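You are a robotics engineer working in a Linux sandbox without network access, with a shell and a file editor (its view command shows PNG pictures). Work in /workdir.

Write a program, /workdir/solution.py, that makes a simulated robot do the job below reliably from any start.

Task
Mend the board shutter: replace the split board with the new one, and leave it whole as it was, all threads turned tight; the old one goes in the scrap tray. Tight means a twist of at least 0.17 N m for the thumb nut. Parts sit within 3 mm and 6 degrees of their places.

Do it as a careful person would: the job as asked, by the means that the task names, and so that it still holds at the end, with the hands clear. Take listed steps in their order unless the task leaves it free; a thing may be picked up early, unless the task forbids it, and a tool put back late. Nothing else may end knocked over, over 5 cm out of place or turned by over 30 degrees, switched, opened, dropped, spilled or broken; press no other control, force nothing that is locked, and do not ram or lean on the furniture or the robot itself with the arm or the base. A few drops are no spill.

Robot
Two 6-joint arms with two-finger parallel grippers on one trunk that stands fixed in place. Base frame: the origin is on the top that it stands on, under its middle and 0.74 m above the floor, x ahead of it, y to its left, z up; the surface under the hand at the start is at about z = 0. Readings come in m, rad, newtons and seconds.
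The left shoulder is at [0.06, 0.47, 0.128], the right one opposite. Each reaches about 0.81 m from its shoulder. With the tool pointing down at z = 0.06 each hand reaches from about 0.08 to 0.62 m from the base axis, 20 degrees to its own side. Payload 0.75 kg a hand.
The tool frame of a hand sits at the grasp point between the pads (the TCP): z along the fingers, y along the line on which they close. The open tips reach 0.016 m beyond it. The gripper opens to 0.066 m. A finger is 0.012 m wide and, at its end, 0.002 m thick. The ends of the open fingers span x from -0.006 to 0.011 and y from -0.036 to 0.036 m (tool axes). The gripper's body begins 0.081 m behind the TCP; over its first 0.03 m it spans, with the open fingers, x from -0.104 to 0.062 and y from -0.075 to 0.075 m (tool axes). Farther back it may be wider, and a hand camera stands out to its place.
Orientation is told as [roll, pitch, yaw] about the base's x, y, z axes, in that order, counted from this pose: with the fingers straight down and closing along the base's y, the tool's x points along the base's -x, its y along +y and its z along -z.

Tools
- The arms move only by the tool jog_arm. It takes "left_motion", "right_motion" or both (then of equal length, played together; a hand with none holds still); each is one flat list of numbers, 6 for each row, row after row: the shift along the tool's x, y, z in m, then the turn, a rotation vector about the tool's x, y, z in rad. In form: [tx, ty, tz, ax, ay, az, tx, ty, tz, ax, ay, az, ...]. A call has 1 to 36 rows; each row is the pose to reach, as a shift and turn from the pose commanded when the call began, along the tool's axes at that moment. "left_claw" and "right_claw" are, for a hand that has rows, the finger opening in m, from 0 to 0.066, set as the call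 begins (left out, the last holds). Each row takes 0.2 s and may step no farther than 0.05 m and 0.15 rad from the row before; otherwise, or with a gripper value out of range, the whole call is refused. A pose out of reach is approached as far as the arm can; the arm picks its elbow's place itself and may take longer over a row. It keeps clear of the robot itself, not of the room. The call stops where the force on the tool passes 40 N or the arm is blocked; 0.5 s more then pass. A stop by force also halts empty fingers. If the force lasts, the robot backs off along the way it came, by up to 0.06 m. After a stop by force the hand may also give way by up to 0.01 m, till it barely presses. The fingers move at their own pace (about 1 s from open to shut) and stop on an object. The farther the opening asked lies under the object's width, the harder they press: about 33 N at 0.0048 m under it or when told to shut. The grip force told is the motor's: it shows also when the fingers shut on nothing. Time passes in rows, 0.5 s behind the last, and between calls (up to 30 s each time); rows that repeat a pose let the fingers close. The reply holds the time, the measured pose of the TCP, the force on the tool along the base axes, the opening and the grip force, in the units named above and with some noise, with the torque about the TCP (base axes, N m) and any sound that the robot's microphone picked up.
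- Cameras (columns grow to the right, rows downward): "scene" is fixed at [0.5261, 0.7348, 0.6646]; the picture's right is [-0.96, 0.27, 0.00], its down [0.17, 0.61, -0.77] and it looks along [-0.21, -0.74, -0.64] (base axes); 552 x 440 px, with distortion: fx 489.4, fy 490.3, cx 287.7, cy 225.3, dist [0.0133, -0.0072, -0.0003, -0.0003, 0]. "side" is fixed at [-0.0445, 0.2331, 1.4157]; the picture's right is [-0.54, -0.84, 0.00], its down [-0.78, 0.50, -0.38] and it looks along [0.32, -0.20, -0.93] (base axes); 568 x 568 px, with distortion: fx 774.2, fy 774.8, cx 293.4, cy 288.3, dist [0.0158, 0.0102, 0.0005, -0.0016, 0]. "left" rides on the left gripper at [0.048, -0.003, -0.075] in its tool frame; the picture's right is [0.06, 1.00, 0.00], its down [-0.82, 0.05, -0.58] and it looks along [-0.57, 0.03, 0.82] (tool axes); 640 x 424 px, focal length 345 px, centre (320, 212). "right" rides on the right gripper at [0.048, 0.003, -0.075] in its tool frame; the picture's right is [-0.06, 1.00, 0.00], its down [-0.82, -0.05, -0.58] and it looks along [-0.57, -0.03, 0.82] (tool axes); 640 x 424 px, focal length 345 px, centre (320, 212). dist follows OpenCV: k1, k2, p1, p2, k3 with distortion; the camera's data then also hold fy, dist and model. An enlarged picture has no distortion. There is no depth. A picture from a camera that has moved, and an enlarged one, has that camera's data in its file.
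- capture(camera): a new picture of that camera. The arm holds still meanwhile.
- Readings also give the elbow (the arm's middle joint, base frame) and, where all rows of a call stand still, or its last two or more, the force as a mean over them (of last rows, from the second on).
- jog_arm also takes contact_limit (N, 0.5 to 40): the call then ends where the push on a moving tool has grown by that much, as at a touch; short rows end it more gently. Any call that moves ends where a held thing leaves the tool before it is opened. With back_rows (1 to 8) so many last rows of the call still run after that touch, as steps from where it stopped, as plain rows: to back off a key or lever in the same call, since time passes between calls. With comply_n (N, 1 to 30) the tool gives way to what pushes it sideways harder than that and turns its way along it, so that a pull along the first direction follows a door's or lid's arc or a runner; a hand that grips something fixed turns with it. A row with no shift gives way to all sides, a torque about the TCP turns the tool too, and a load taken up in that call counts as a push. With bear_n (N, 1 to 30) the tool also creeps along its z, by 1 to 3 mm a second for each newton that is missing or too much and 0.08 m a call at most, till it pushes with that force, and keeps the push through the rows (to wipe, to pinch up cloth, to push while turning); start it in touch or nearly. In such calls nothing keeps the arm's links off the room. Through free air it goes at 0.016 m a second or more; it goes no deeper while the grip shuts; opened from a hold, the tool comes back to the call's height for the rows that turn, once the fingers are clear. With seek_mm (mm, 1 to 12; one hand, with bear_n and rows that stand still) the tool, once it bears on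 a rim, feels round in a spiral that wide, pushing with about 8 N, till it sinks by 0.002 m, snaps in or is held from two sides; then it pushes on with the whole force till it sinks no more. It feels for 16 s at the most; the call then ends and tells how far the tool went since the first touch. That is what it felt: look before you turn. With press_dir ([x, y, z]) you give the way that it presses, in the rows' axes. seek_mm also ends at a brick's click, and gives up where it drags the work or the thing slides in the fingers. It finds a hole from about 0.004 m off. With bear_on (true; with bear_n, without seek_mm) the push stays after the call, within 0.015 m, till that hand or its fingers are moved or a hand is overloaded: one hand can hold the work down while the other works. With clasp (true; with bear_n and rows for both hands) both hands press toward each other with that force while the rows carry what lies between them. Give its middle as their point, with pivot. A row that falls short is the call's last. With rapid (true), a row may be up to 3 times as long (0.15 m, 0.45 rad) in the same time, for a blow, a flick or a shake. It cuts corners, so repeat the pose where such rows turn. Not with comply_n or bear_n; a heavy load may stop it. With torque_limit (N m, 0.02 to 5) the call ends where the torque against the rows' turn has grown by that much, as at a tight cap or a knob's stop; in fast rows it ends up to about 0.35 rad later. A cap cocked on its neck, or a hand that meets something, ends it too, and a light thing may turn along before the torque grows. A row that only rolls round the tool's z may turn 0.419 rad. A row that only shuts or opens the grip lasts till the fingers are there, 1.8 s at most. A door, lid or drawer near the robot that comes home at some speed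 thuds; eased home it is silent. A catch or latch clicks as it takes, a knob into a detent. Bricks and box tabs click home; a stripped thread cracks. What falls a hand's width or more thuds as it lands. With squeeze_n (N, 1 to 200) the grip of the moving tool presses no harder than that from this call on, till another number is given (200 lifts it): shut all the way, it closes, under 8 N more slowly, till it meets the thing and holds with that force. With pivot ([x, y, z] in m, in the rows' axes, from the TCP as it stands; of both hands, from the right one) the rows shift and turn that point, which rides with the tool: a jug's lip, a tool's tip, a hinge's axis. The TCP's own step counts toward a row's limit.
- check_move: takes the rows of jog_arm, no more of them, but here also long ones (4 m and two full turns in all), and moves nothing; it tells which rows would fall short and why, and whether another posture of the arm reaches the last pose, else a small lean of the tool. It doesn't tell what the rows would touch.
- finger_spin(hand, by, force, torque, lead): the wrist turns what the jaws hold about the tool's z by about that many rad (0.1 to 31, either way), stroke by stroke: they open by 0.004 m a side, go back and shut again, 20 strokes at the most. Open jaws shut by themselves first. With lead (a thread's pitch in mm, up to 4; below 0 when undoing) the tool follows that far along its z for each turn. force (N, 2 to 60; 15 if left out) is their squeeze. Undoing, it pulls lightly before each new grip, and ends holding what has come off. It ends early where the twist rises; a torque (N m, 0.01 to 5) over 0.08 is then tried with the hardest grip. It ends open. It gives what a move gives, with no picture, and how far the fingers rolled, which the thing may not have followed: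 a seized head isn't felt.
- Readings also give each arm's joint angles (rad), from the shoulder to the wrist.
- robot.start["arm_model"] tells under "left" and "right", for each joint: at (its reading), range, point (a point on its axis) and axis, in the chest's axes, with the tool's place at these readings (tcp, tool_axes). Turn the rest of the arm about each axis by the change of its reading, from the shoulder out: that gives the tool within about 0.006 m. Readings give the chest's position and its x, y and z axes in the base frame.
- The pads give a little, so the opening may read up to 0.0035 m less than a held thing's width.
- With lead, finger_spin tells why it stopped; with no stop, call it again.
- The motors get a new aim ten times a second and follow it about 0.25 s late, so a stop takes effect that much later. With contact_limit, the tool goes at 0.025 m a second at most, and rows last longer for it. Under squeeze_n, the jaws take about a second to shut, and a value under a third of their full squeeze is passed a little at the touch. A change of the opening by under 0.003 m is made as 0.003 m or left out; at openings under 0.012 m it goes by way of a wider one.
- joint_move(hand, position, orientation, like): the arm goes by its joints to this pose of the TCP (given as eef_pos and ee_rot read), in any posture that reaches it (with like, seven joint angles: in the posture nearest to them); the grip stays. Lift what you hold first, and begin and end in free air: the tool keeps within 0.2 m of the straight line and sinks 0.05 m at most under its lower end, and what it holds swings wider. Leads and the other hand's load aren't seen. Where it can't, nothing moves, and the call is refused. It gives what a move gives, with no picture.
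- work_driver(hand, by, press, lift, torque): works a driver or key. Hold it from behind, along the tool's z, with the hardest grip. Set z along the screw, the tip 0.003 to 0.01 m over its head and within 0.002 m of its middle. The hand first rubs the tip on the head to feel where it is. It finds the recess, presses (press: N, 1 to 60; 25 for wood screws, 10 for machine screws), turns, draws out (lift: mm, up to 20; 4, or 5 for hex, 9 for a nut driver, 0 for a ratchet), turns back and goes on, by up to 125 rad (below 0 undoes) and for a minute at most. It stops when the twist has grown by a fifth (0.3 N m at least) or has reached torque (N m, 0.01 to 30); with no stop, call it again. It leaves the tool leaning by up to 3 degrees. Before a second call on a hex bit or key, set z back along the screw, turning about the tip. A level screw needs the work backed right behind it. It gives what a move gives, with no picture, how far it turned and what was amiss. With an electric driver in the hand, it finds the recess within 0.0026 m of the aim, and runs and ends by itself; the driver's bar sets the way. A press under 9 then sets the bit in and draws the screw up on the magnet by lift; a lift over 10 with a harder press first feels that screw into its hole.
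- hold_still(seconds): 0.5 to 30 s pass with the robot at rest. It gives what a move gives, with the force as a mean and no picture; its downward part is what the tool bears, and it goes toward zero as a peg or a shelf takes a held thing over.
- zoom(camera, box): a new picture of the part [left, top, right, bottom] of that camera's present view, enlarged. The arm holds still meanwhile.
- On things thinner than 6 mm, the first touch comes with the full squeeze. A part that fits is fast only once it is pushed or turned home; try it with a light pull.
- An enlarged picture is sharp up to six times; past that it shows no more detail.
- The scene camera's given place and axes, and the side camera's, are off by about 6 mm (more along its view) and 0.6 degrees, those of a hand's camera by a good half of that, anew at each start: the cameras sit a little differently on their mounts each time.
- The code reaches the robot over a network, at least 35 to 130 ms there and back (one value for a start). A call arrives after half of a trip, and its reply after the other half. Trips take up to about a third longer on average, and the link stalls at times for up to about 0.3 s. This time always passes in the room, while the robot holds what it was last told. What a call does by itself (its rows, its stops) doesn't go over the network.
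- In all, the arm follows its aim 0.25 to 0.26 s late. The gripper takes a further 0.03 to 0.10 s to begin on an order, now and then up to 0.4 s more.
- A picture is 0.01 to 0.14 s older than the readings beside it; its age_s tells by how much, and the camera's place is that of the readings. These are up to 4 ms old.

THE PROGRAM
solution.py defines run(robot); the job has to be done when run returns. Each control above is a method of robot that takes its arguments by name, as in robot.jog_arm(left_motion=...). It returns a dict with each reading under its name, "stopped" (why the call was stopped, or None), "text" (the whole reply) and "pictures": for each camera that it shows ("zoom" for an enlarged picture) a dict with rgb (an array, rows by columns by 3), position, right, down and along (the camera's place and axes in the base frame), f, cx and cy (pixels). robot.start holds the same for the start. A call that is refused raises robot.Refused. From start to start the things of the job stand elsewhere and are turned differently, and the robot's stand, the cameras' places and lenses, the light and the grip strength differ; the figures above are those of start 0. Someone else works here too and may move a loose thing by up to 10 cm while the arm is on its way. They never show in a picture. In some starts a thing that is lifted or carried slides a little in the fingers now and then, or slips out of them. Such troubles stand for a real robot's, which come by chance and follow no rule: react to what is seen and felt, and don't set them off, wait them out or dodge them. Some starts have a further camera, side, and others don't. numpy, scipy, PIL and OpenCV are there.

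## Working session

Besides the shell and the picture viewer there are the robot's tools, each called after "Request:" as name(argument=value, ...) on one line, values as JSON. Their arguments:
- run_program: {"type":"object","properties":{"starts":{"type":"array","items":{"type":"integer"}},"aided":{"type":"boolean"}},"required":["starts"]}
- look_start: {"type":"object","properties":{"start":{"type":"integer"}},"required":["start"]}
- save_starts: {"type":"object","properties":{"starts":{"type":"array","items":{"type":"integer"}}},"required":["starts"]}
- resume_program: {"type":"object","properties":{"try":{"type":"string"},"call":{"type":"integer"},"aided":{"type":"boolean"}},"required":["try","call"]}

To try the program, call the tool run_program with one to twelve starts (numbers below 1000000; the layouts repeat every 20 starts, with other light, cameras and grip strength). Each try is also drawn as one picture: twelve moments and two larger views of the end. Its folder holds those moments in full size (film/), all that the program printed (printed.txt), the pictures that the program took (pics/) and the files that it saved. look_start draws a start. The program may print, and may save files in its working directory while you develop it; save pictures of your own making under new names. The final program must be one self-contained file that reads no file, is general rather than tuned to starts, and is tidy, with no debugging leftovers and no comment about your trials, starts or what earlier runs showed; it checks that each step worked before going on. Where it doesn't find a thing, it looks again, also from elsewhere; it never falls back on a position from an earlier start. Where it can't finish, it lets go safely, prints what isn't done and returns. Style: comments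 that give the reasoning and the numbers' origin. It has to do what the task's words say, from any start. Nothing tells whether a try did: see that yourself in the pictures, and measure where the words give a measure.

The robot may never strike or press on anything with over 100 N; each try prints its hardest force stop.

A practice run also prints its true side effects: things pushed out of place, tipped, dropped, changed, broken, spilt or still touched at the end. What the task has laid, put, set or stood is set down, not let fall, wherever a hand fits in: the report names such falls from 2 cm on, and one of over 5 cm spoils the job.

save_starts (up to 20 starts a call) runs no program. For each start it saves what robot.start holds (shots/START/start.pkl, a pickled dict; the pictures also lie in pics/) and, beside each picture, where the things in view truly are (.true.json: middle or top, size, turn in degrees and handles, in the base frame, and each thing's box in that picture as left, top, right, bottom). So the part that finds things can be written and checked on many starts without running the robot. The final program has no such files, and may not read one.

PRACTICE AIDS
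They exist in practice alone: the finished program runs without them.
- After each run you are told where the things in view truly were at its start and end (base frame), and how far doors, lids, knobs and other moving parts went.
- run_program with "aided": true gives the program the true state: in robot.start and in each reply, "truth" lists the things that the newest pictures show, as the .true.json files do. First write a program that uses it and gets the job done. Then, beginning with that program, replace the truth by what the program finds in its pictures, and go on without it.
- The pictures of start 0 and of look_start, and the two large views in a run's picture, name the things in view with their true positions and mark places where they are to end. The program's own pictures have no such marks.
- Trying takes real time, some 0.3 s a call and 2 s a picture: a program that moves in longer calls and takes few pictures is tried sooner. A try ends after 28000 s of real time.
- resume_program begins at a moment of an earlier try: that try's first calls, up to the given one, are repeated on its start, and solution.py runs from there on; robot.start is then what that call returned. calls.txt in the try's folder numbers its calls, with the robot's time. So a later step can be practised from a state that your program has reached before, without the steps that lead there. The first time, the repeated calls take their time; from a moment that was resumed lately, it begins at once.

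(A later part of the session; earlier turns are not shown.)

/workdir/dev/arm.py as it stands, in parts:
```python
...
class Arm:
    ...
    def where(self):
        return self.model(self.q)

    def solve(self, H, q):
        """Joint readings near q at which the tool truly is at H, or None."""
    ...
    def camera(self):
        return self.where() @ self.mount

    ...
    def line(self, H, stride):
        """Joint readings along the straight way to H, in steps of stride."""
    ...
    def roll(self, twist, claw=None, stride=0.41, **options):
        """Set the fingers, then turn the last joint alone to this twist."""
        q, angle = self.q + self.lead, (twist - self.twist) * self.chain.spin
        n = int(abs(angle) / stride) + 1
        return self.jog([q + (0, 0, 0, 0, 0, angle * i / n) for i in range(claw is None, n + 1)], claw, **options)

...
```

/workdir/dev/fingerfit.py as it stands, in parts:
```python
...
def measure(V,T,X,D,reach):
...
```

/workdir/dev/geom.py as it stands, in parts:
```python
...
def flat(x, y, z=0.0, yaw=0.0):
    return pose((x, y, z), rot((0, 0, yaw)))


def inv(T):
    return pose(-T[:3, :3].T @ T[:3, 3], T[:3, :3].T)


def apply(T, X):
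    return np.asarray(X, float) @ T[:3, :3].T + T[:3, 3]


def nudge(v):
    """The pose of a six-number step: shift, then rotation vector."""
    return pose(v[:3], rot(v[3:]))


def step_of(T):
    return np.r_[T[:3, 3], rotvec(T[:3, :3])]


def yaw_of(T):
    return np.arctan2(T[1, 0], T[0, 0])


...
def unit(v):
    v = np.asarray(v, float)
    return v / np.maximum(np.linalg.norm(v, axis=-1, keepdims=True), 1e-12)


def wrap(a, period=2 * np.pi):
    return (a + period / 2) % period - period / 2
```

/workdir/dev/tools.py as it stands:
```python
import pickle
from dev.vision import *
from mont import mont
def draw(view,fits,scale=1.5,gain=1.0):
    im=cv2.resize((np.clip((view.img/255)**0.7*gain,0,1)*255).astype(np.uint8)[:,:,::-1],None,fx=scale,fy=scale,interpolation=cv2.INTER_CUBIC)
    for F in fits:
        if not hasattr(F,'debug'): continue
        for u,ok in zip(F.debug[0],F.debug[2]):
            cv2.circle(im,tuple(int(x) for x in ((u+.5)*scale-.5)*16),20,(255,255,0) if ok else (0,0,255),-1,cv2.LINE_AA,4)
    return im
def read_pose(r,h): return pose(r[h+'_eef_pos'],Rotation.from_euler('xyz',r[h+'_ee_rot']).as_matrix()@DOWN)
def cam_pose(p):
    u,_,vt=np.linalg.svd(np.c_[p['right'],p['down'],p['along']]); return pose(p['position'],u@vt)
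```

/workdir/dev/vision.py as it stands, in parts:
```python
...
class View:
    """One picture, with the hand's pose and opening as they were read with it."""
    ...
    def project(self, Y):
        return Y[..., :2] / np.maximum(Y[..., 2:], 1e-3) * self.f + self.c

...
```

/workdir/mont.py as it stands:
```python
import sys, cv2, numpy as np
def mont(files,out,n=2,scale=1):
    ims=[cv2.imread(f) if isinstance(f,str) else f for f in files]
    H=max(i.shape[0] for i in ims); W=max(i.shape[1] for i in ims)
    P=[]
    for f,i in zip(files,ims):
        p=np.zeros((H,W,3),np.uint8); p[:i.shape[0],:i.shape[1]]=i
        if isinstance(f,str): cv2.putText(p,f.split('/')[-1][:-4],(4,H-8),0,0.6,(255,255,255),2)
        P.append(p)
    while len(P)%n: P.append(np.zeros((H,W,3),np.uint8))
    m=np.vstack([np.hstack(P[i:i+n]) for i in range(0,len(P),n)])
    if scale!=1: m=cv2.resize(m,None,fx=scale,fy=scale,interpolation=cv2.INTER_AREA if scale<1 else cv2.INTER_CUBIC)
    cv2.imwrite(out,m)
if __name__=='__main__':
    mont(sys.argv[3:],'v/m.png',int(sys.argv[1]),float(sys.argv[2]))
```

```bash
cd /workdir; cat >> dev/tools.py <<'E'
def load(run):
    log=pickle.load(open(f'runs/{run}/log.pkl','rb')); out={}
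    for i,(n,k,r) in enumerate(log):
        if i and r['pictures'] and 'cam' in r: out[i]=(list(r['pictures'].values())[0],r['cam'],r,k)
    return out
def ortho_img(pic,C,z,x0,x1,y0,y1,res,grid=.01,gain=1.):
    v=View(pic); X,Y=np.meshgrid(np.arange(x0,x1,res),np.arange(y1,y0,-res))
    uv=v.project(apply(inv(C),np.stack([X,Y,0*X+z],-1)))
    im=cv2.remap(v.img,uv.astype(np.float32),None,cv2.INTER_CUBIC); im=(np.clip(np.maximum(im/255,0)**.7*gain,0,1)*255).astype(np.uint8)[:,:,::-1].copy()
    o=im.copy()
    for x in np.arange(np.ceil(x0/grid),x1/grid):
        u=int(round((x*grid-x0)/res)); cv2.line(o,(u,0),(u,9999),(255,255,0),1)
        if x%2==0: cv2.putText(im,'%d'%round(x*grid*1e3),(u-10,12),0,.4,(255,255,255))
    for y in np.arange(np.ceil(y0/grid),y1/grid):
        u=int(round((y1-y*grid)/res)); cv2.line(o,(0,u),(9999,u),(255,255,0),1)
        if y%2==0: cv2.putText(im,'%d'%round(y*grid*1e3),(0,u+4),0,.4,(255,255,255))
    return cv2.addWeighted(im,.8,o,.2,0)
E
cat > /tmp/a.py <<'E'
from dev.tools import *
P=load('008_start0')
for i,(p,C,r,k) in P.items(): print(i,k.get('camera'),'box' in k,np.round(r['tool'][:3,3]*1e3),end=' | ')
a=ortho_img(*P[3][:2],.048,-.15,.13,-.145,-.065,.00025)
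b=ortho_img(*P[178][:2],.030,-.13,.15,-.35,-.27,.00025)
c=ortho_img(*P[38][:2],.048,.04,.13,-.145,-.065,.00025)
mont([a,b,c],'v/m.png',1)
E
python3 - < /tmp/a.py;  d=runs/008_start0/pics; cp v/m.png v/m1.png; python3 mont.py 2 1 $d/098_right.png $d/213_right.png $d/182_left.png $d/185_left.png $d/189_left.png $d/218_right.png
```

```text
3 right False [-101.  -62.  197.] | 5 right False [ -80. -104.  141.] | 7 right False [ -71. -104.  101.] | 30 right False [ -72. -106.   91.] | 36 right False [ -31. -401.  100.] | 38 right False [  72. -105.   96.] | 61 right False [  71. -106.   90.] | 67 right False [  38. -400.   99.] | 69 right False [ -66. -108.   80.] | 70 right True [ -66. -108.   80.] | 72 right False [-120. -104.   86.] | 73 right True [-120. -104.   86.] | 75 right False [ -51. -299.  150.] | 77 left False [-96.  60. 200.] | 79 left False [-83. 101. 135.] | 81 left False [-71. 105. 106.] | 107 left False [-65. 112.  89.] | 113 left False [ -7. 401.  98.] | 115 left False [ 71. 107. 101.] | 141 left False [ 70. 111.  91.] | 147 left False [ -6. 341.  98.] | 149 left False [-50. 301. 200.] | 151 left False [-59. 223. 102.] | 153 left False [ 29. 218. 101.] | 155 left False [ 99. 218. 147.] | 157 left False [-48. 203. 198.] | 160 right False [ -32. -107.   99.] | 165 right False [ -33. -105.   58.] | 167 right False [ -32. -105.   58.] | 169 right False [ -34. -106.   82.] | 170 right True [ -34. -106.   82.] | 171 right True [ -34. -106.   82.] | 173 right False [ -10. -305.   87.] | 178 right False [ -11. -311.  119.] | 180 right False [ -68. -310.   82.] | 181 right True [ -68. -310.   82.] | 183 right False [ -51. -106.  135.] | 185 right False [  -2. -104.   82.] | 186 right True [  -2. -104.   82.] | 188 right False [ -69. -104.   83.] | 189 right True [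 -69. -104.   83.] | 
```

View /workdir/v/m1.png

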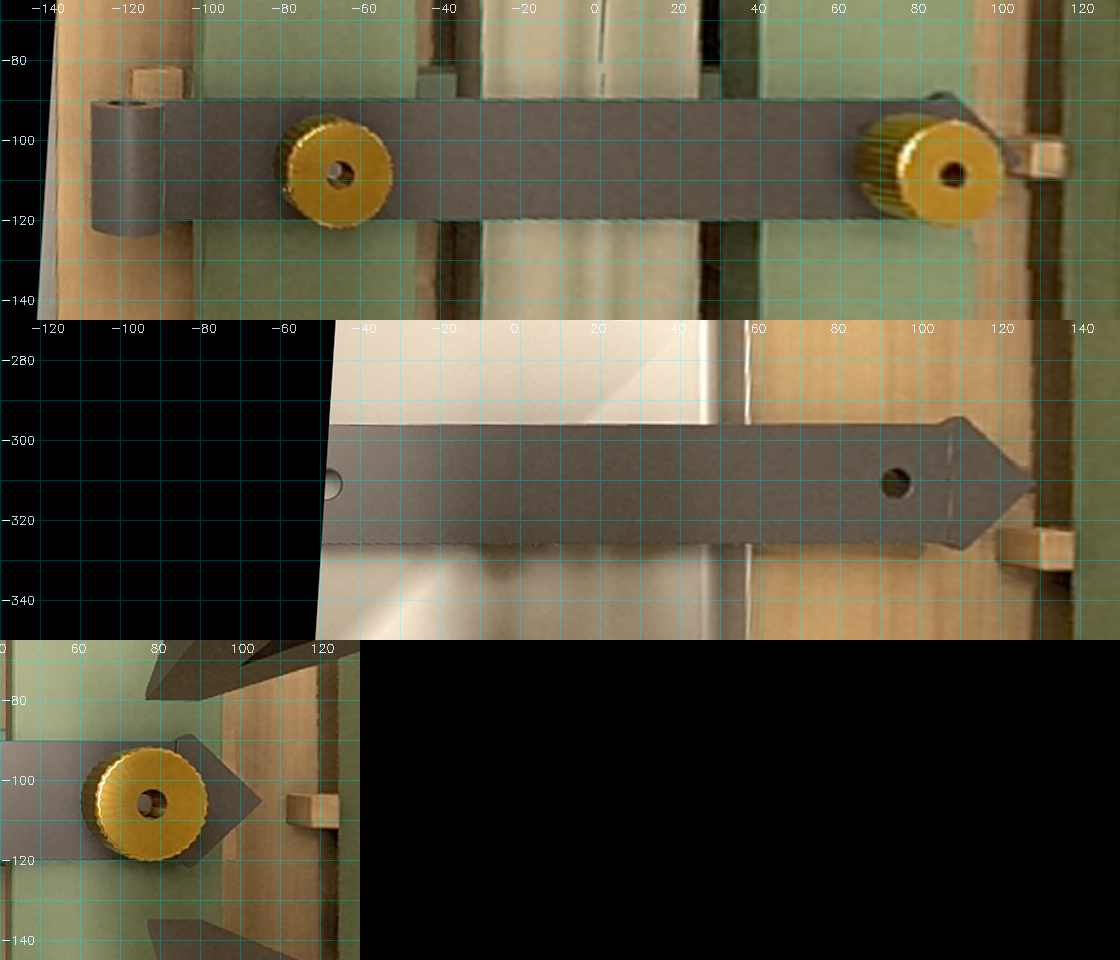

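View /workdir/v/m.png

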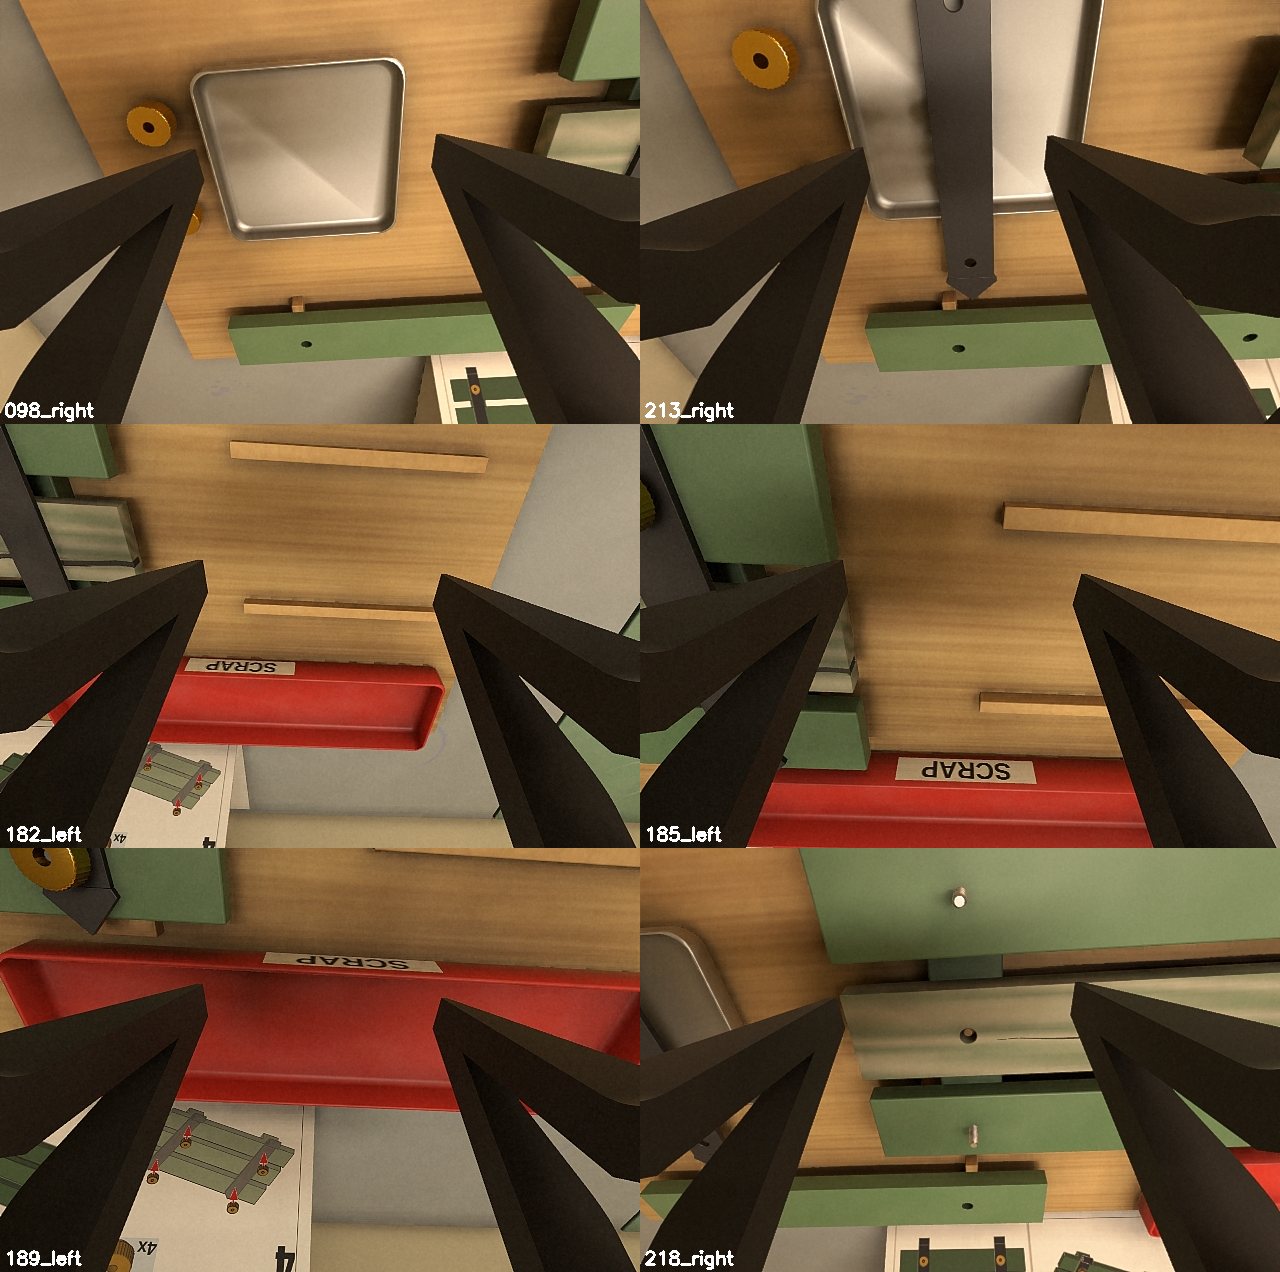

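```bash
cd /workdir; cat > /tmp/a.py <<'E'
from dev.tools import *
P=load('008_start0')
ims=[ortho_img(*P[i][:2],z,-.1,.09,.2,.39,.0005) for z in(.02,.024) for i in(149,151,157)]
ims+=[ortho_img(*P[75][:2],.026,-.09,.1,-.405,-.215,.0005),ortho_img(*P[149][:2],.042,.08,.27,.26,.45,.0005),ortho_img(*P[155][:2],.042,.08,.27,.02,.21,.0005)]
mont(ims,'v/m.png',3)
E
python3 - < /tmp/a.py
```

```text
(no output)
```

View /workdir/v/m.png

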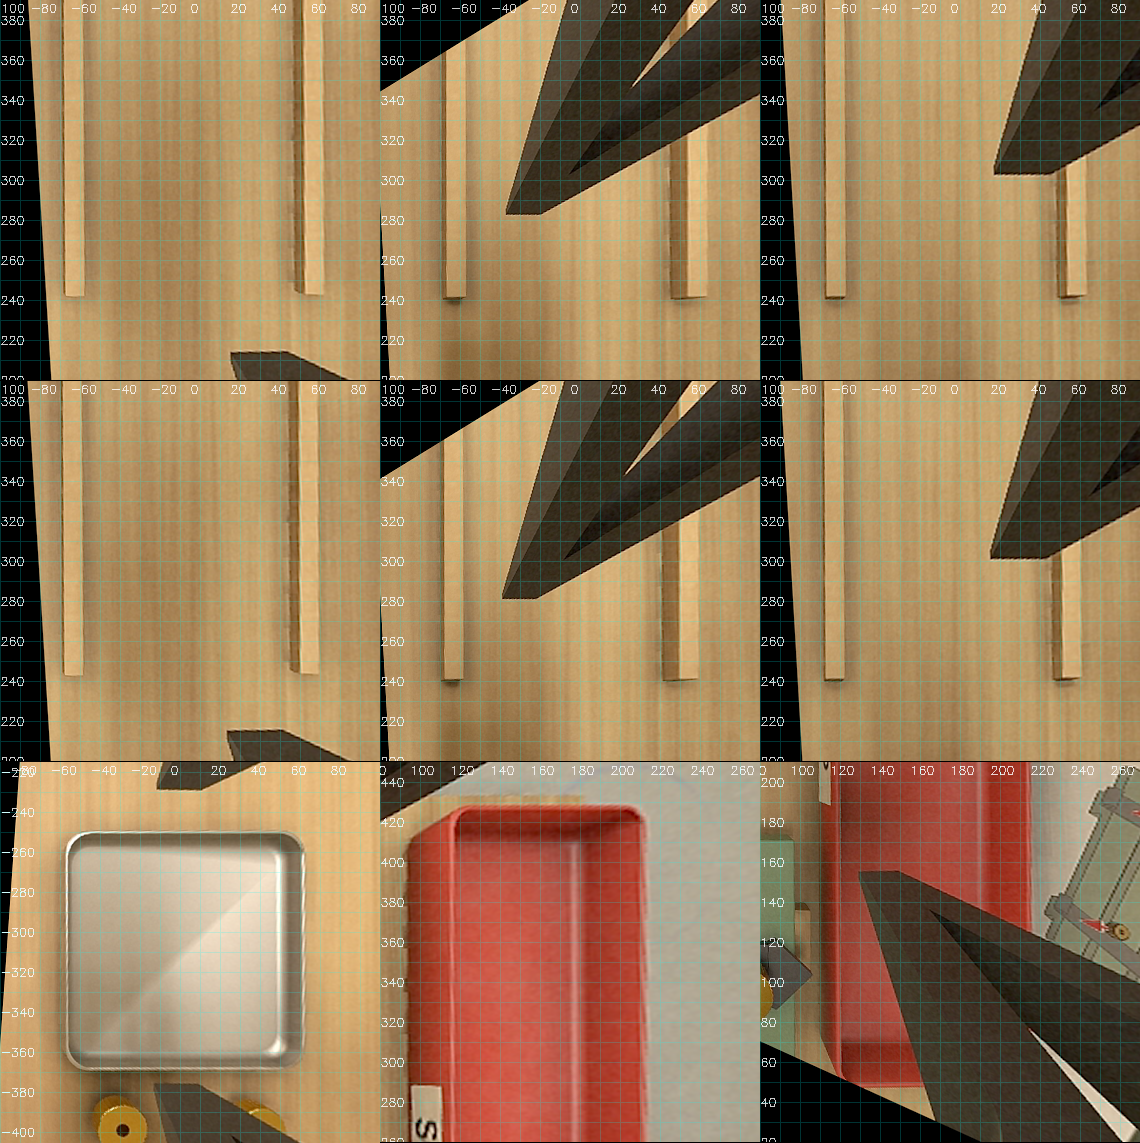

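```bash
cd /workdir; python3 - <<'E'
import pickle
s=pickle.load(open('shots/3/start.pkl','rb'))
print(s['pictures']['scene'].keys(), s['pictures']['scene'].get('dist'))
import numpy as np
print(np.abs([pickle.load(open(f'shots/{i}/start.pkl','rb'))['pictures'][c]['dist'] for i in range(20) for c in('scene','side')]).max(0))
E
cat > dev/vision.py <<'E'
from dev.geom import *


# ---------------------------------------------------------------- pictures and edges

def greenness(c):
    return (c[..., 1] - c[..., 0]) / (c[..., 1] + c[..., 0] + 12)


def blueness(c):
    return (c[..., 2] + 3) / (c.sum(-1) + 9)


def brightness(c):
    return np.log(c.sum(-1) / 3 + 12)


def goldness(c):
    return (c[..., 0] - c[..., 2]) / (c[..., 0] + c[..., 2] + 20)


# For each kind of edge: colour measures, one of which falls from the inside to the outside by at least so much
# (a negative number: it rises). Only differences across an edge are used, so a colour cast drops out.
KINDS = {
    'green': [(greenness, 0.05)],
    'paint': [(greenness, 0.05), (brightness, 0.15)],
    'red': [(greenness, -0.12)],
    'bright': [(brightness, 0.12)],
    'pale': [(brightness, 0.05)],
    'dark': [(brightness, -0.2)],
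    'gold': [(goldness, 0.1)],
    'iron': [(blueness, 0.025), (brightness, -0.25)],
    'steel': [(blueness, 0.03)],
    'worn': [(greenness, 0.04), (brightness, 0.2)],
}


def contrast(kind, inside, outside):
    """The step between two colours, in units of the least that counts as an edge of this kind."""
    return np.max([(measure(inside) - measure(outside)) / least for measure, least in KINDS[kind]], 0)


class View:
    """One picture, freed of distortion, and where its camera stood."""

    def __init__(self, pic, camera):
        self.camera = camera
        self.f = pic['f']
        self.c = np.array([pic['cx'], pic['cy']]) - 0.5  # pixel centres lie on whole numbers here
        self.img = pic['rgb'].astype(np.float32)
        self.h, self.w = self.img.shape[:2]
        if pic.get('dist') is not None:
            K = [np.array([[self.f, 0, self.c[0]], [0, fy, self.c[1]], [0, 0, 1]]) for fy in (pic.get('fy', self.f), self.f)]
            self.img = cv2.undistort(self.img, K[0], np.array(pic['dist'], float), None, K[1])
        self.free = np.ones((self.h, self.w), bool)

    def project(self, Y):
        return Y[..., :2] / np.maximum(Y[..., 2:], 1e-3) * self.f + self.c

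    def sees(self, Y, margin=4):
        uv = self.project(Y)
        ok = (Y[..., 2] > 0.02) & (uv > margin).all(-1) & (uv < (self.w - 1 - margin, self.h - 1 - margin)).all(-1)
        ij = np.where(ok[..., None], np.rint(uv), 0).astype(int)
        return ok & self.free[ij[..., 1], ij[..., 0]]

    def sample(self, uv):
        grid = uv.reshape(len(uv), -1, 2).astype(np.float32)
        out = cv2.remap(self.img, grid, None, cv2.INTER_LINEAR, borderMode=cv2.BORDER_REPLICATE)
        return out.reshape(uv.shape[:-1] + (3,))

    def find_edges(self, uv, normal, kinds, reach):
        """Along each normal, the offset in pixels of the nearest good edge of its kind, and whether there is one."""
        n = len(uv)
        s = np.arange(-np.ceil(reach) - 4, np.ceil(reach) + 4.01, 0.5)
        side = np.c_[-normal[:, 1], normal[:, 0]]
        across = uv[:, None] + s[:, None] * normal[:, None]
        colour = self.sample(across[:, :, None] + np.arange(-2, 3)[:, None] * side[:, None, None]).mean(2)
        fall = np.zeros((n, len(s)))
        for kind in set(kinds):
            c = colour[kinds == kind]
            fall[kinds == kind, 4:-4] = contrast(kind, c[:, :-8], c[:, 8:])
        slope = np.zeros((n, len(s)))
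        slope[:, 2:-2] = np.linalg.norm(colour[:, 4:] - colour[:, :-4], axis=2)
        peak = (slope >= np.roll(slope, 1, 1)) & (slope > np.roll(slope, -1, 1)) & (slope > 4) & (np.abs(s) <= reach)
        score = np.where(peak & (fall > 1), np.minimum(fall, 2.5) * np.exp(-(s / reach) ** 2), 0)
        k = np.clip(score.argmax(1), 4, len(s) - 5)
        i = np.arange(n)
        a, b, c = slope[i, k - 1], slope[i, k], slope[i, k + 1]
        fine = 0.25 * (a - c) / np.minimum(a - 2 * b + c, -1e-6)
        return s[k] + np.clip(fine, -0.5, 0.5), score.max(1) > 0


class Edges:
    """Points on a thing's edges: place, direction along the edge, a direction out of the thing, kind and weight."""

    def __init__(self):
        self.rows = []

    def add(self, X, along, out, kind, sigma):
        """One edge. Its points share most of their error (sigma, in m), so together they count as few."""
        self.rows.append((X, np.broadcast_to(along, X.shape), np.broadcast_to(out, X.shape),
                          np.full(len(X), kind, 'U8'), np.full(len(X), sigma), np.full(len(X), len(self.rows))))

    def line(self, a, b, out, kind, sigma, gap=0.004):
        a, b = np.asarray(a, float), np.asarray(b, float)
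        n = max(int(np.linalg.norm(b - a) / gap), 2)
        self.add(a + (b - a) * ((np.arange(n) + 0.5) / n)[:, None], unit(b - a), out, kind, sigma)

    def arc(self, centre, r, kind, sigma, middle=0.0, half=np.pi, n=16):
        a = middle + half * (2 * (np.arange(n) + 0.5) / n - 1)
        out = np.c_[np.cos(a), np.sin(a), 0 * a]
        self.add(np.asarray(centre) + r * out, np.c_[-out[:, 1], out[:, 0], 0 * a], out, kind, sigma)

    def slab(self, eye, f, lo, hi, kind, sigma, bevel, corner=0.003, creases=False):
        """A box seen from above: its top edges against the background or, where a side shows, that side's foot."""
        for axis in (0, 1):
            for sign, at in ((-1, lo[axis]), (1, hi[axis])):
                out = np.eye(3)[axis] * sign
                a, b = np.array(lo, float), np.array(hi, float)
                a[axis] = b[axis] = at
                a[1 - axis] += corner
                b[1 - axis] -= corner
                front, height = (eye[axis] - at) * sign, eye[2] - hi[2]
                # A rounded edge shows its outline a little inside the sharp corner.
                slant = np.arctan2(abs(front), abs(height))
                inset = bevel * (1 - 1 / (np.cos(slant) + np.sin(slant)))
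                side_px = f * (hi[2] - lo[2]) * front / (front ** 2 + height ** 2)
                if side_px < 0.5:
                    shift = inset * (out + [0, 0, 1])
                    self.line([*a[:2], hi[2]] - shift, [*b[:2], hi[2]] - shift, out, kind, sigma)
                else:
                    shift = inset * (out - [0, 0, 1])
                    blurred = 2 if side_px > 4 else 6
                    self.line([*a[:2], lo[2]] - shift, [*b[:2], lo[2]] - shift, out, kind, blurred * sigma)
                    if creases and side_px > 4:
                        shift = 0.3 * bevel * (out + [0, 0, 1])
                        self.line([*a[:2], hi[2]] - shift, [*b[:2], hi[2]] - shift, out, 'bright', 2 * sigma)


def outline(shape, eye, f):
    edges = Edges()
    shape.outline(edges, eye, f)
    return [np.concatenate(column) for column in zip(*edges.rows)]


def blocked(eye, X, lo, hi):
    """Whether the box lo..hi lies between each point X and the eye."""
    d = eye - X
    d = np.where(np.abs(d) < 1e-9, 1e-9, d)
    t0, t1 = (np.asarray(lo) - X) / d, (np.asarray(hi) - X) / d
    return np.maximum(np.minimum(t0, t1).max(1), 0) < np.minimum(np.maximum(t0, t1).min(1), 1)


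class Fit:
    """A shape's pose, the information (inverse covariance) of a step in its own axes, and how many of the edge
    points that ought to show were found: their count and their share."""

    def __init__(self, T, info, count, share):
        self.T, self.info, self.count, self.share = T, info, count, share

    @property
    def merit(self):
        return self.count * self.share ** 2


def match(view, T, shape, screens, reach):
    """Pair the shape's visible edge points, at pose T, with edges in the picture."""
    M = inv(view.camera) @ T
    eye = inv(M)[:3, 3]
    X, along, out, kinds, sigma, group = outline(shape, eye, view.f)
    Y = apply(M, X)
    ok = view.sees(Y)
    for S, boxes in [(np.eye(4), shape.covers)] + [(inv(s.T) @ T, s.shape.boxes) for s in screens]:
        for lo, hi in boxes:
            ok &= ~blocked(apply(S, eye), apply(S, X), lo, hi)
    X, along, out, kinds, sigma, group, Y = (a[ok] for a in (X, along, out, kinds, sigma, group, Y))
    if len(X) < 6:
        return None
    uv = view.project(Y)
    t = unit(view.project(apply(M, X + 1e-4 * along)) - uv)
    normal = np.c_[t[:, 1], -t[:, 0]]
    normal *= np.sign(((view.project(apply(M, X + 1e-4 * out)) - uv) * normal).sum(1))[:, None]
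    d, found = view.find_edges(uv, normal, kinds, reach)
    # An edge is good to 0.3 px plus its model's error, and counts as three independent points at most.
    px = np.hypot(0.3, sigma * view.f / Y[:, 2])
    crowd = np.maximum(np.bincount(group)[group] / 3, 1)
    return X, uv + d[:, None] * normal, normal, found, px, crowd


def fit(view, shape, T, prior, screens=(), reach=8, home=None):
    """Refine a shape's pose T by its edges, looking reach pixels far at first. prior is the information of a step
    from home (T, if left out); screens are things that may hide it."""
    home = T if home is None else home
    reaches = [r for r in (40, 25, 15, 8, 4) if r <= reach] + [2.5, 2.5]
    for reach in reaches:
        pairs = match(view, T, shape, screens, reach)
        if pairs is None:
            return Fit(home, np.zeros((6, 6)), 0, 0.0)
        X, target, normal, found, px, crowd = pairs
        for _ in range(4):
            M = inv(view.camera) @ T
            Y = apply(M, X)
            r = ((view.project(Y) - target) * normal).sum(1)
            g = view.f / Y[:, 2:] * np.c_[normal, -(normal * Y[:, :2]).sum(1) / Y[:, 2]] @ M[:3, :3]
            J = np.c_[g, np.cross(X, g)]
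            scale = np.maximum(px, reach / 4)
            w = found / (1 + (r / (1.5 * scale)) ** 2) ** 2 / (scale ** 2 * crowd)
            info = J.T @ (J * w[:, None])
            T = T @ nudge(-np.linalg.solve(info + prior, J.T @ (w * r) + prior @ step_of(inv(home) @ T)))
    good = found & (np.abs(r) < np.maximum(1.2, 2 * px))
    result = Fit(T, info, int(good.sum()), good.mean())
    result.debug = (view.project(apply(inv(view.camera) @ T, X)), target, good, r)  # dev
    return result


def search(view, shape, centre, radius, most=4):
    """The likeliest poses of a shape that lies level at the centre's height, within radius of it. The picture is
    laid flat on the plane of the shape's top, and the outline is slid and turned over it."""
    size = max(np.hypot(*np.abs(box).max(0)[:2]) for box in shape.boxes)
    cell = max(min(size / 12, 0.003), radius / 120)
    plane = centre[2] + shape.top
    n, pad = int(radius / cell), int(1.5 * size / cell) + 8
    ticks = np.arange(-n - pad, n + pad + 1) * cell
    ground = np.stack(np.meshgrid(centre[0] + ticks, centre[1] + ticks, [plane], indexing='ij'), -1)[:, :, 0]
    Y = apply(inv(view.camera), ground)
    colour = cv2.GaussianBlur(view.sample(view.project(Y)), (3, 3), 0.6)
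    seen = cv2.erode(np.uint8(view.sees(Y)), np.ones((5, 5))) > 0
    responses = {}

    def response(kind, k):
        # How much each cell looks like an edge that faces way k of 16; what is hidden counts as a weak maybe.
        if (kind, k) not in responses:
            d = np.rint(1.6 * np.array([np.cos(k * np.pi / 8), np.sin(k * np.pi / 8)])).astype(int)
            step = contrast(kind, np.roll(colour, d, (0, 1)), np.roll(colour, -d, (0, 1)))
            step = cv2.dilate(np.float32(np.clip(step / 2, -0.5, 1)), np.ones((2, 2)))
            responses[kind, k] = np.where(seen, step, np.float32(0.2))
        return responses[kind, k]

    yaws = np.arange(0, shape.period, 1.5 * cell / size) if shape.period else [0.0]
    best, best_yaw = np.full((2 * n + 1,) * 2, -1.0), np.zeros((2 * n + 1,) * 2)
    eye = view.camera[:3, 3]
    for yaw in yaws:
        T = flat(*centre, yaw)
        X, _, out, kinds = outline(shape, apply(inv(T), eye), 1e-3 if shape.period else view.f)[:4]
        X, out = apply(T, X), out @ T[:3, :3].T
        X = eye + (X - eye) * (plane - eye[2]) / (X[:, 2:] - eye[2])
        offsets = np.clip(np.rint((X - centre)[:, :2] / cell).astype(int) + pad, 0, 2 * pad)
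        ways = np.rint(np.arctan2(out[:, 1], out[:, 0]) * 8 / np.pi).astype(int) % 16
        some = range(0, len(X), len(X) // 90 + 1)
        score = np.zeros(best.shape, np.float32)
        for i in some:
            a, b = offsets[i]
            score += response(kinds[i], ways[i])[a:a + 2 * n + 1, b:b + 2 * n + 1]
        score /= len(some)
        best_yaw[score > best] = yaw
        best = np.maximum(best, score)
    peaks = np.argwhere((best >= cv2.dilate(best, np.ones((7, 7)))) & (best > 0.25))
    peaks = sorted(peaks, key=lambda p: -best[tuple(p)])[:most]
    return [flat(*(centre + np.r_[(p - n) * cell, 0]), best_yaw[tuple(p)]) for p in peaks]


def spread(*sigmas):
    """The information matrix of independent errors of these sizes."""
    return np.diag(1 / np.array(sigmas, float) ** 2)


def adjoint(T):
    """Carries a step in the axes of T into the axes that T is given in."""
    R, p = T[:3, :3], T[:3, 3]
    A = np.zeros((6, 6))
    A[:3, :3] = A[3:, 3:] = R
    A[:3, 3:] = np.cross(p, R.T).T
    return A
E
cat > dev/shapes.py <<'E'
from dev.vision import *


# ---------------------------------------------------------------- the parts
# Sizes are those of the real parts. Each part's origin lies on its underside. The job's frame is the shutter's:
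# origin on the table under its middle, y along the boards. A shape tells its outline, boxes that hide what lies
# behind it, covers (boxes that hide its own outline), its top's height and the turn after which it looks the same.

JIG_TOP, LEDGE_TOP, BOARD_TOP, STRAP_TOP, STUD_TOP = 0.012, 0.030, 0.044, 0.048, 0.059
STUD_X, STUD_Y = 0.071, 0.105  # studs at (+-x, +-y), dowels and the boards' holes at (0, +-y)


def box(x, y, z, margin=0.0):
    """A box from three ranges; a single number is a range about zero."""
    ranges = np.array([(-r, r) if np.isscalar(r) else r for r in (x, y, z)], float)
    return ranges.T + np.outer((-1, 1), (margin, margin, 0))


class Frame:
    """The two sound boards, which stay on the ledges."""
    top, period = BOARD_TOP, np.pi
    boxes = [box((x - 0.0275, x + 0.0275), 0.17, (LEDGE_TOP, BOARD_TOP)) for x in (-STUD_X, STUD_X)]
    covers = [box((x - 0.026, x + 0.026), 0.168, (0.031, 0.043)) for x in (-STUD_X, STUD_X)]
    covers += [box(0.0435, (y - 0.026, y + 0.026), (0.02, 0.032)) for y in (-STUD_Y, STUD_Y)]

    def outline(self, edges, eye, f):
        for lo, hi in self.boxes:
            edges.slab(eye, f, lo, hi, 'green', 0.0001, 0.001, creases=True)


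class Board:
    top, period, width = 0.014, np.pi, 0.055
    boxes, covers = [box(0.0275, 0.17, (0.0005, 0.0145), 0.001)], ()

    def __init__(self, kind):
        self.kind = kind

    def outline(self, edges, eye, f):
        edges.slab(eye, f, (-0.0275, -0.17, 0), (0.0275, 0.17, self.top), self.kind, 0.00015, 0.001)
        for y in (-STUD_Y, STUD_Y):
            edges.arc((0, y, self.top), 0.005, 'dark', 0.0001, n=12)


class Strap:
    """The origin lies midway between the holes, x runs from the barrel to the arrow head."""
    top, period, width = 0.004, 2 * np.pi, 0.030
    boxes = [box((-0.128, 0.106), 0.017, (0.0005, 0.005), 0.001), box((-0.128, -0.11), 0.015, (0.0005, 0.018), 0.001)]
    covers = [box((-0.127, -0.111), 0.014, (0.005, 0.017))]

    def outline(self, edges, eye, f):
        for s in (-1, 1):
            for a, b in (((-0.108, 0.015), (0.082, 0.015)), ((0.090, 0.0155), (0.104, 0.002))):
                a, b = np.multiply((a, b), (1, s))
                out = np.r_[unit(((a - b)[1] * s, (b - a)[0] * s)), 0]
                z = 0 if (eye[:2] - a) @ out[:2] > 0 else self.top
                edges.line((*a, z), (*b, z), out, 'iron', 0.0001 if z else 0.0003)
        # The barrel's far side, where the line of sight grazes it.
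        sight = unit(np.array((-0.119 - eye[0], 0, 0.009 - eye[2])))
        out = np.array((sight[2], 0, -sight[0]))
        graze = np.array((-0.119, 0, 0.009)) + 0.009 * out
        edges.line(graze - (0, 0.013, 0), graze + (0, 0.013, 0), out, 'iron', 0.0004)
        for x in (-STUD_X, STUD_X):
            edges.arc((x, 0, self.top), 0.0038, 'rim', 0.0002, n=10)


class Nut:
    top, period, width = 0.016, 0, 0.0235
    boxes, covers = [box(0.0125, 0.0125, (0.0005, 0.016), 0.001)], ()

    def outline(self, edges, eye, f):
        toward = np.arctan2(eye[1], eye[0])
        half = np.arccos(min(0.0122 / max(np.hypot(eye[0], eye[1]), 1e-6), 1))  # of the wall that faces the eye
        edges.arc((0, 0, 0.0153), 0.0122, 'gold', 0.00015, toward + np.pi, np.pi - half, 24)
        if half > 0.3:
            edges.arc((0, 0, 0.004), 0.0122, 'gold', 0.0004, toward, half, 12)
        edges.arc((0, 0, self.top), 0.0031, 'dark', 0.00005, n=12)


class Tray:
    top, period, floor = 0.030, np.pi, 0.004
    boxes, covers = [box(0.05, 0.1925, (0, 0.03))], ()

    def outline(self, edges, eye, f):
        edges.slab(eye, f, *self.boxes[0], 'red', 0.001, 0.003, 0.012)


class Dish:
    top, period = 0.014, np.pi / 2
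    boxes, covers = [box(0.06, 0.06, (0, 0.014))], ()

    def outline(self, edges, eye, f):
        edges.slab(eye, f, (-0.06, -0.06, 0.006), (0.06, 0.06, self.top), 'steel', 0.001, 0.001, 0.012)


class Rests:
    """The two sticks on the jig that are meant for the straps."""
    top, period = 0.008, np.pi
    boxes, covers = [box((x - 0.005, x + 0.005), 0.08, (0, 0.008)) for x in (-0.06, 0.06)], ()

    def outline(self, edges, eye, f):
        for lo, hi in self.boxes:
            edges.slab(eye, 0, lo, hi, 'pale', 0.0005, 0, 0.001)


class Thing:
    def __init__(self, name, shape, T):
        self.name, self.shape, self.T = name, shape, T
E
python3 - <<'E'
t=open('/workdir/dev/vision.py').read()
t=t.replace("""    'gold': [""","""    'rim': [(brightness, -0.15), (brightness, 0.15)],
    'gold': [""")
open('/workdir/dev/vision.py','w').write(t)
E
cat > /tmp/a.py <<'E'
from dev.tools import *
from dev.shapes import *
import json,time
np.set_printoptions(suppress=True,linewidth=200)
ims=[]
for i in range(20):
    s=pickle.load(open(f'shots/{i}/start.pkl','rb')); tr={t['name']:t for t in json.load(open(f'shots/{i}/pics/000_scene.true.json'))['things']}
    for cam in('scene','side'):
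        p=s['pictures'][cam]; v=View(p,cam_pose(p)); o=[]; Fs=[]; t0=time.time()
        for name,sh,z in(('board shutter',Frame(),0),('new board',Board('green'),.024),('scrap tray',Tray(),.012)):
            prior=spread(.02,.02,.008,.012,.012,.1)
            c=[fit(v,sh,T,prior,reach=4) for T in search(v,sh,np.array([.33,0,z]),.4)]
            if not c: o.append('none'); continue
            F=max(c,key=lambda f:f.merit); Fs.append(F)
            o.append('%s %3.0f s%.2f n%3d'%(np.round((F.T[:2,3]-tr[name]['centre'][:2])*1e3).astype(int) if name in tr else '?',wrap(yaw_of(F.T),np.pi)*1e3,F.share,F.count))
        print(i,cam,' | '.join(o),'%.1fs'%(time.time()-t0))
        if cam=='scene': ims.append(draw(v,Fs,1))
mont(ims[:12],'v/m.png',4,.65)
E
python3 - < /tmp/a.py
```

```text
dict_keys(['position', 'right', 'down', 'along', 'f', 'cx', 'cy', 'fy', 'dist', 'model', 'age_s', 'rgb']) [ 0.0133 -0.0072 -0.0003 -0.0003  0.    ]
[0.0158 0.0102 0.0005 0.0016 0.    ]
0 scene [  2 -10]   1 s0.77 n289 | [ 5 -6]  -1 s0.96 n205 | [ 5 -3]  -4 s0.94 n206 1.0s
0 side [ 3 -2]  -0 s0.50 n177 | [-242  226]   2 s0.65 n140 | [-1 -5]   1 s0.58 n127 0.9s
1 scene [-6  9]   1 s0.60 n212 | [-9 12]  -1 s0.75 n161 | [-8 10]  -3 s0.71 n155 0.9s
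1 side [-10   3]   2 s0.74 n399 | [-109  223]   5 s0.62 n132 | [-22  13]  -8 s0.58 n126 1.0s
2 scene [  2 -11] -10 s0.60 n212 | [-91 200] -14 s0.60 n128 | [  5 -13]  -2 s0.64 n139 1.0s
2 side [ 0 -7]   1 s0.55 n297 | [-238  204]  -3 s0.53 n114 | [-1 -7]   4 s0.80 n174 0.9s
3 scene [-5 -2]  -0 s0.72 n271 | [ -3 -11]  -2 s0.79 n168 | [ 0 -4]  -1 s0.96 n209 0.9s
3 side [-13  14] -20 s0.62 n339 | [-87 206]   7 s0.65 n139 | [-2 -4]   0 s0.65 n109 1.0s
4 scene [-3  3]   1 s0.72 n273 | [-1  1]  -2 s0.97 n207 | [2 3]  -0 s0.88 n191 1.0s
4 side [-1  3]   3 s0.52 n281 | [-240  213]  48 s0.41 n 87 | [-4  8]  -4 s0.71 n154 1.0s
5 scene [1 2]   4 s0.83 n449 | [-6 11]   8 s0.91 n194 | [-8 10]  14 s0.39 n 85 0.9s
5 side [-3 -4]  -4 s0.76 n413 | [-3  1]  -5 s0.89 n191 | [ 0 -4]  -5 s0.60 n130 1.0s
6 scene [ 3 17]  -4 s0.63 n236 | [ 5 19]  -3 s0.95 n204 | [ 8 22] -13 s0.90 n197 0.9s
6 side [5 5]   1 s0.77 n273 | [-237  237]  -3 s0.65 n139 | [7 5]  -6 s0.58 n126 0.9s
7 scene [ 13 -17]  -5 s0.61 n216 | [-88 202]   7 s0.54 n116 | [  8 -11]   4 s0.68 n149 0.9s
7 side [ 0 21]  -3 s0.63 n342 | [ 0 -2]  -2 s0.89 n191 | [ 0 27] -17 s0.67 n141 0.9s
8 scene [2 1]   6 s0.86 n448 | [-95 223]   7 s0.79 n168 | [3 4]   4 s0.69 n150 0.9s
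8 side [-11  21]  13 s0.65 n353 | [-241  217]   9 s0.63 n135 | [-7  8]   4 s0.79 n172 0.9s
9 scene [-4 -1]  -1 s0.60 n214 | [-102  217]  -1 s0.57 n122 | [-2 14]  -1 s0.72 n158 0.9s
9 side [-3  5]   2 s0.66 n357 | [-1 11]  -1 s0.92 n197 | [-4  1]  -6 s0.87 n190 0.9s
10 scene [-3 -3]   2 s0.47 n167 | [-8 -5]  17 s0.52 n111 | [-6 -5]   2 s0.89 n193 0.9s
10 side [-15  59]  23 s0.34 n185 | [-247  248]  43 s0.40 n 85 | [-18  39]  -6 s0.71 n154 0.9s
11 scene [3 9]   6 s0.69 n261 | [ 5 16]   2 s0.96 n206 | [4 8]  -1 s0.99 n215 0.9s
11 side [ 7 -2]  -2 s0.52 n184 | [-96 213]   3 s0.48 n103 | [  1 -43]  -6 s0.40 n 87 0.9s
12 scene [-5 -5]  -6 s0.59 n209 | [-7 -5]  -4 s0.68 n145 | [-3 -7]  -9 s0.68 n148 0.9s
12 side [-26  51]   4 s0.36 n196 | [-253  239]  -8 s0.48 n102 | [-26  29] -17 s0.70 n152 1.0s
13 scene [13  3]   2 s0.70 n247 | [-87 224]  -6 s0.60 n129 | [12 16]  -5 s0.60 n130 0.9s
13 side [ 4 -5]   4 s0.76 n348 | [  8 -13]   3 s0.93 n198 | [ 5 -7]   4 s0.86 n187 1.0s
14 scene [-9 27] -19 s0.73 n399 | [-8 20]  -0 s0.88 n189 | [ 0 13]  -3 s0.57 n124 1.0s
14 side [-4 15]  -1 s0.69 n243 | [-4  4]   0 s0.75 n160 | [-4  5]  -1 s0.73 n160 0.9s
15 scene [-14  -2]  -7 s0.57 n201 | [-19   0] -14 s0.58 n125 | [-14  -4]  -4 s0.67 n147 1.0s
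15 side [ 4 10]   9 s0.54 n295 | [-232  217]   2 s0.49 n105 | [ 1 15]  -2 s0.71 n154 1.0s
16 scene [21 -1]  11 s0.54 n250 | [27 -4]  13 s0.64 n138 | [21 -1]  12 s0.72 n158 1.0s
16 side [ 3 -1]  -0 s0.51 n182 | [-100  218]   2 s0.67 n144 | [-4 -5]  -1 s0.59 n129 1.0s
17 scene [ 1 16]   6 s0.80 n283 | [ 4 16]   9 s0.82 n176 | [ 1 17]   3 s0.67 n145 1.0s
17 side [-4 -7]  -6 s0.78 n358 | [-4 -9]  -6 s1.00 n214 | [-2 -5]  -6 s0.98 n213 1.0s
18 scene [-7 -6]  -3 s0.71 n268 | [-7 -6]  -5 s0.94 n202 | [-3 -9]  -0 s1.00 n217 1.0s
18 side [-12   9] -17 s0.73 n398 | [-6 -5]  -1 s0.95 n204 | [-4 -7]   4 s0.58 n126 0.9s
19 scene [ -3 -11]   6 s0.81 n304 | [ 0 -6]   4 s0.98 n210 | [ 0 -6]   3 s0.93 n203 0.9s
19 side [-16  23] -16 s0.64 n349 | [-241  221]   0 s0.64 n138 | [-8  8]  -1 s0.68 n112 0.9s
```

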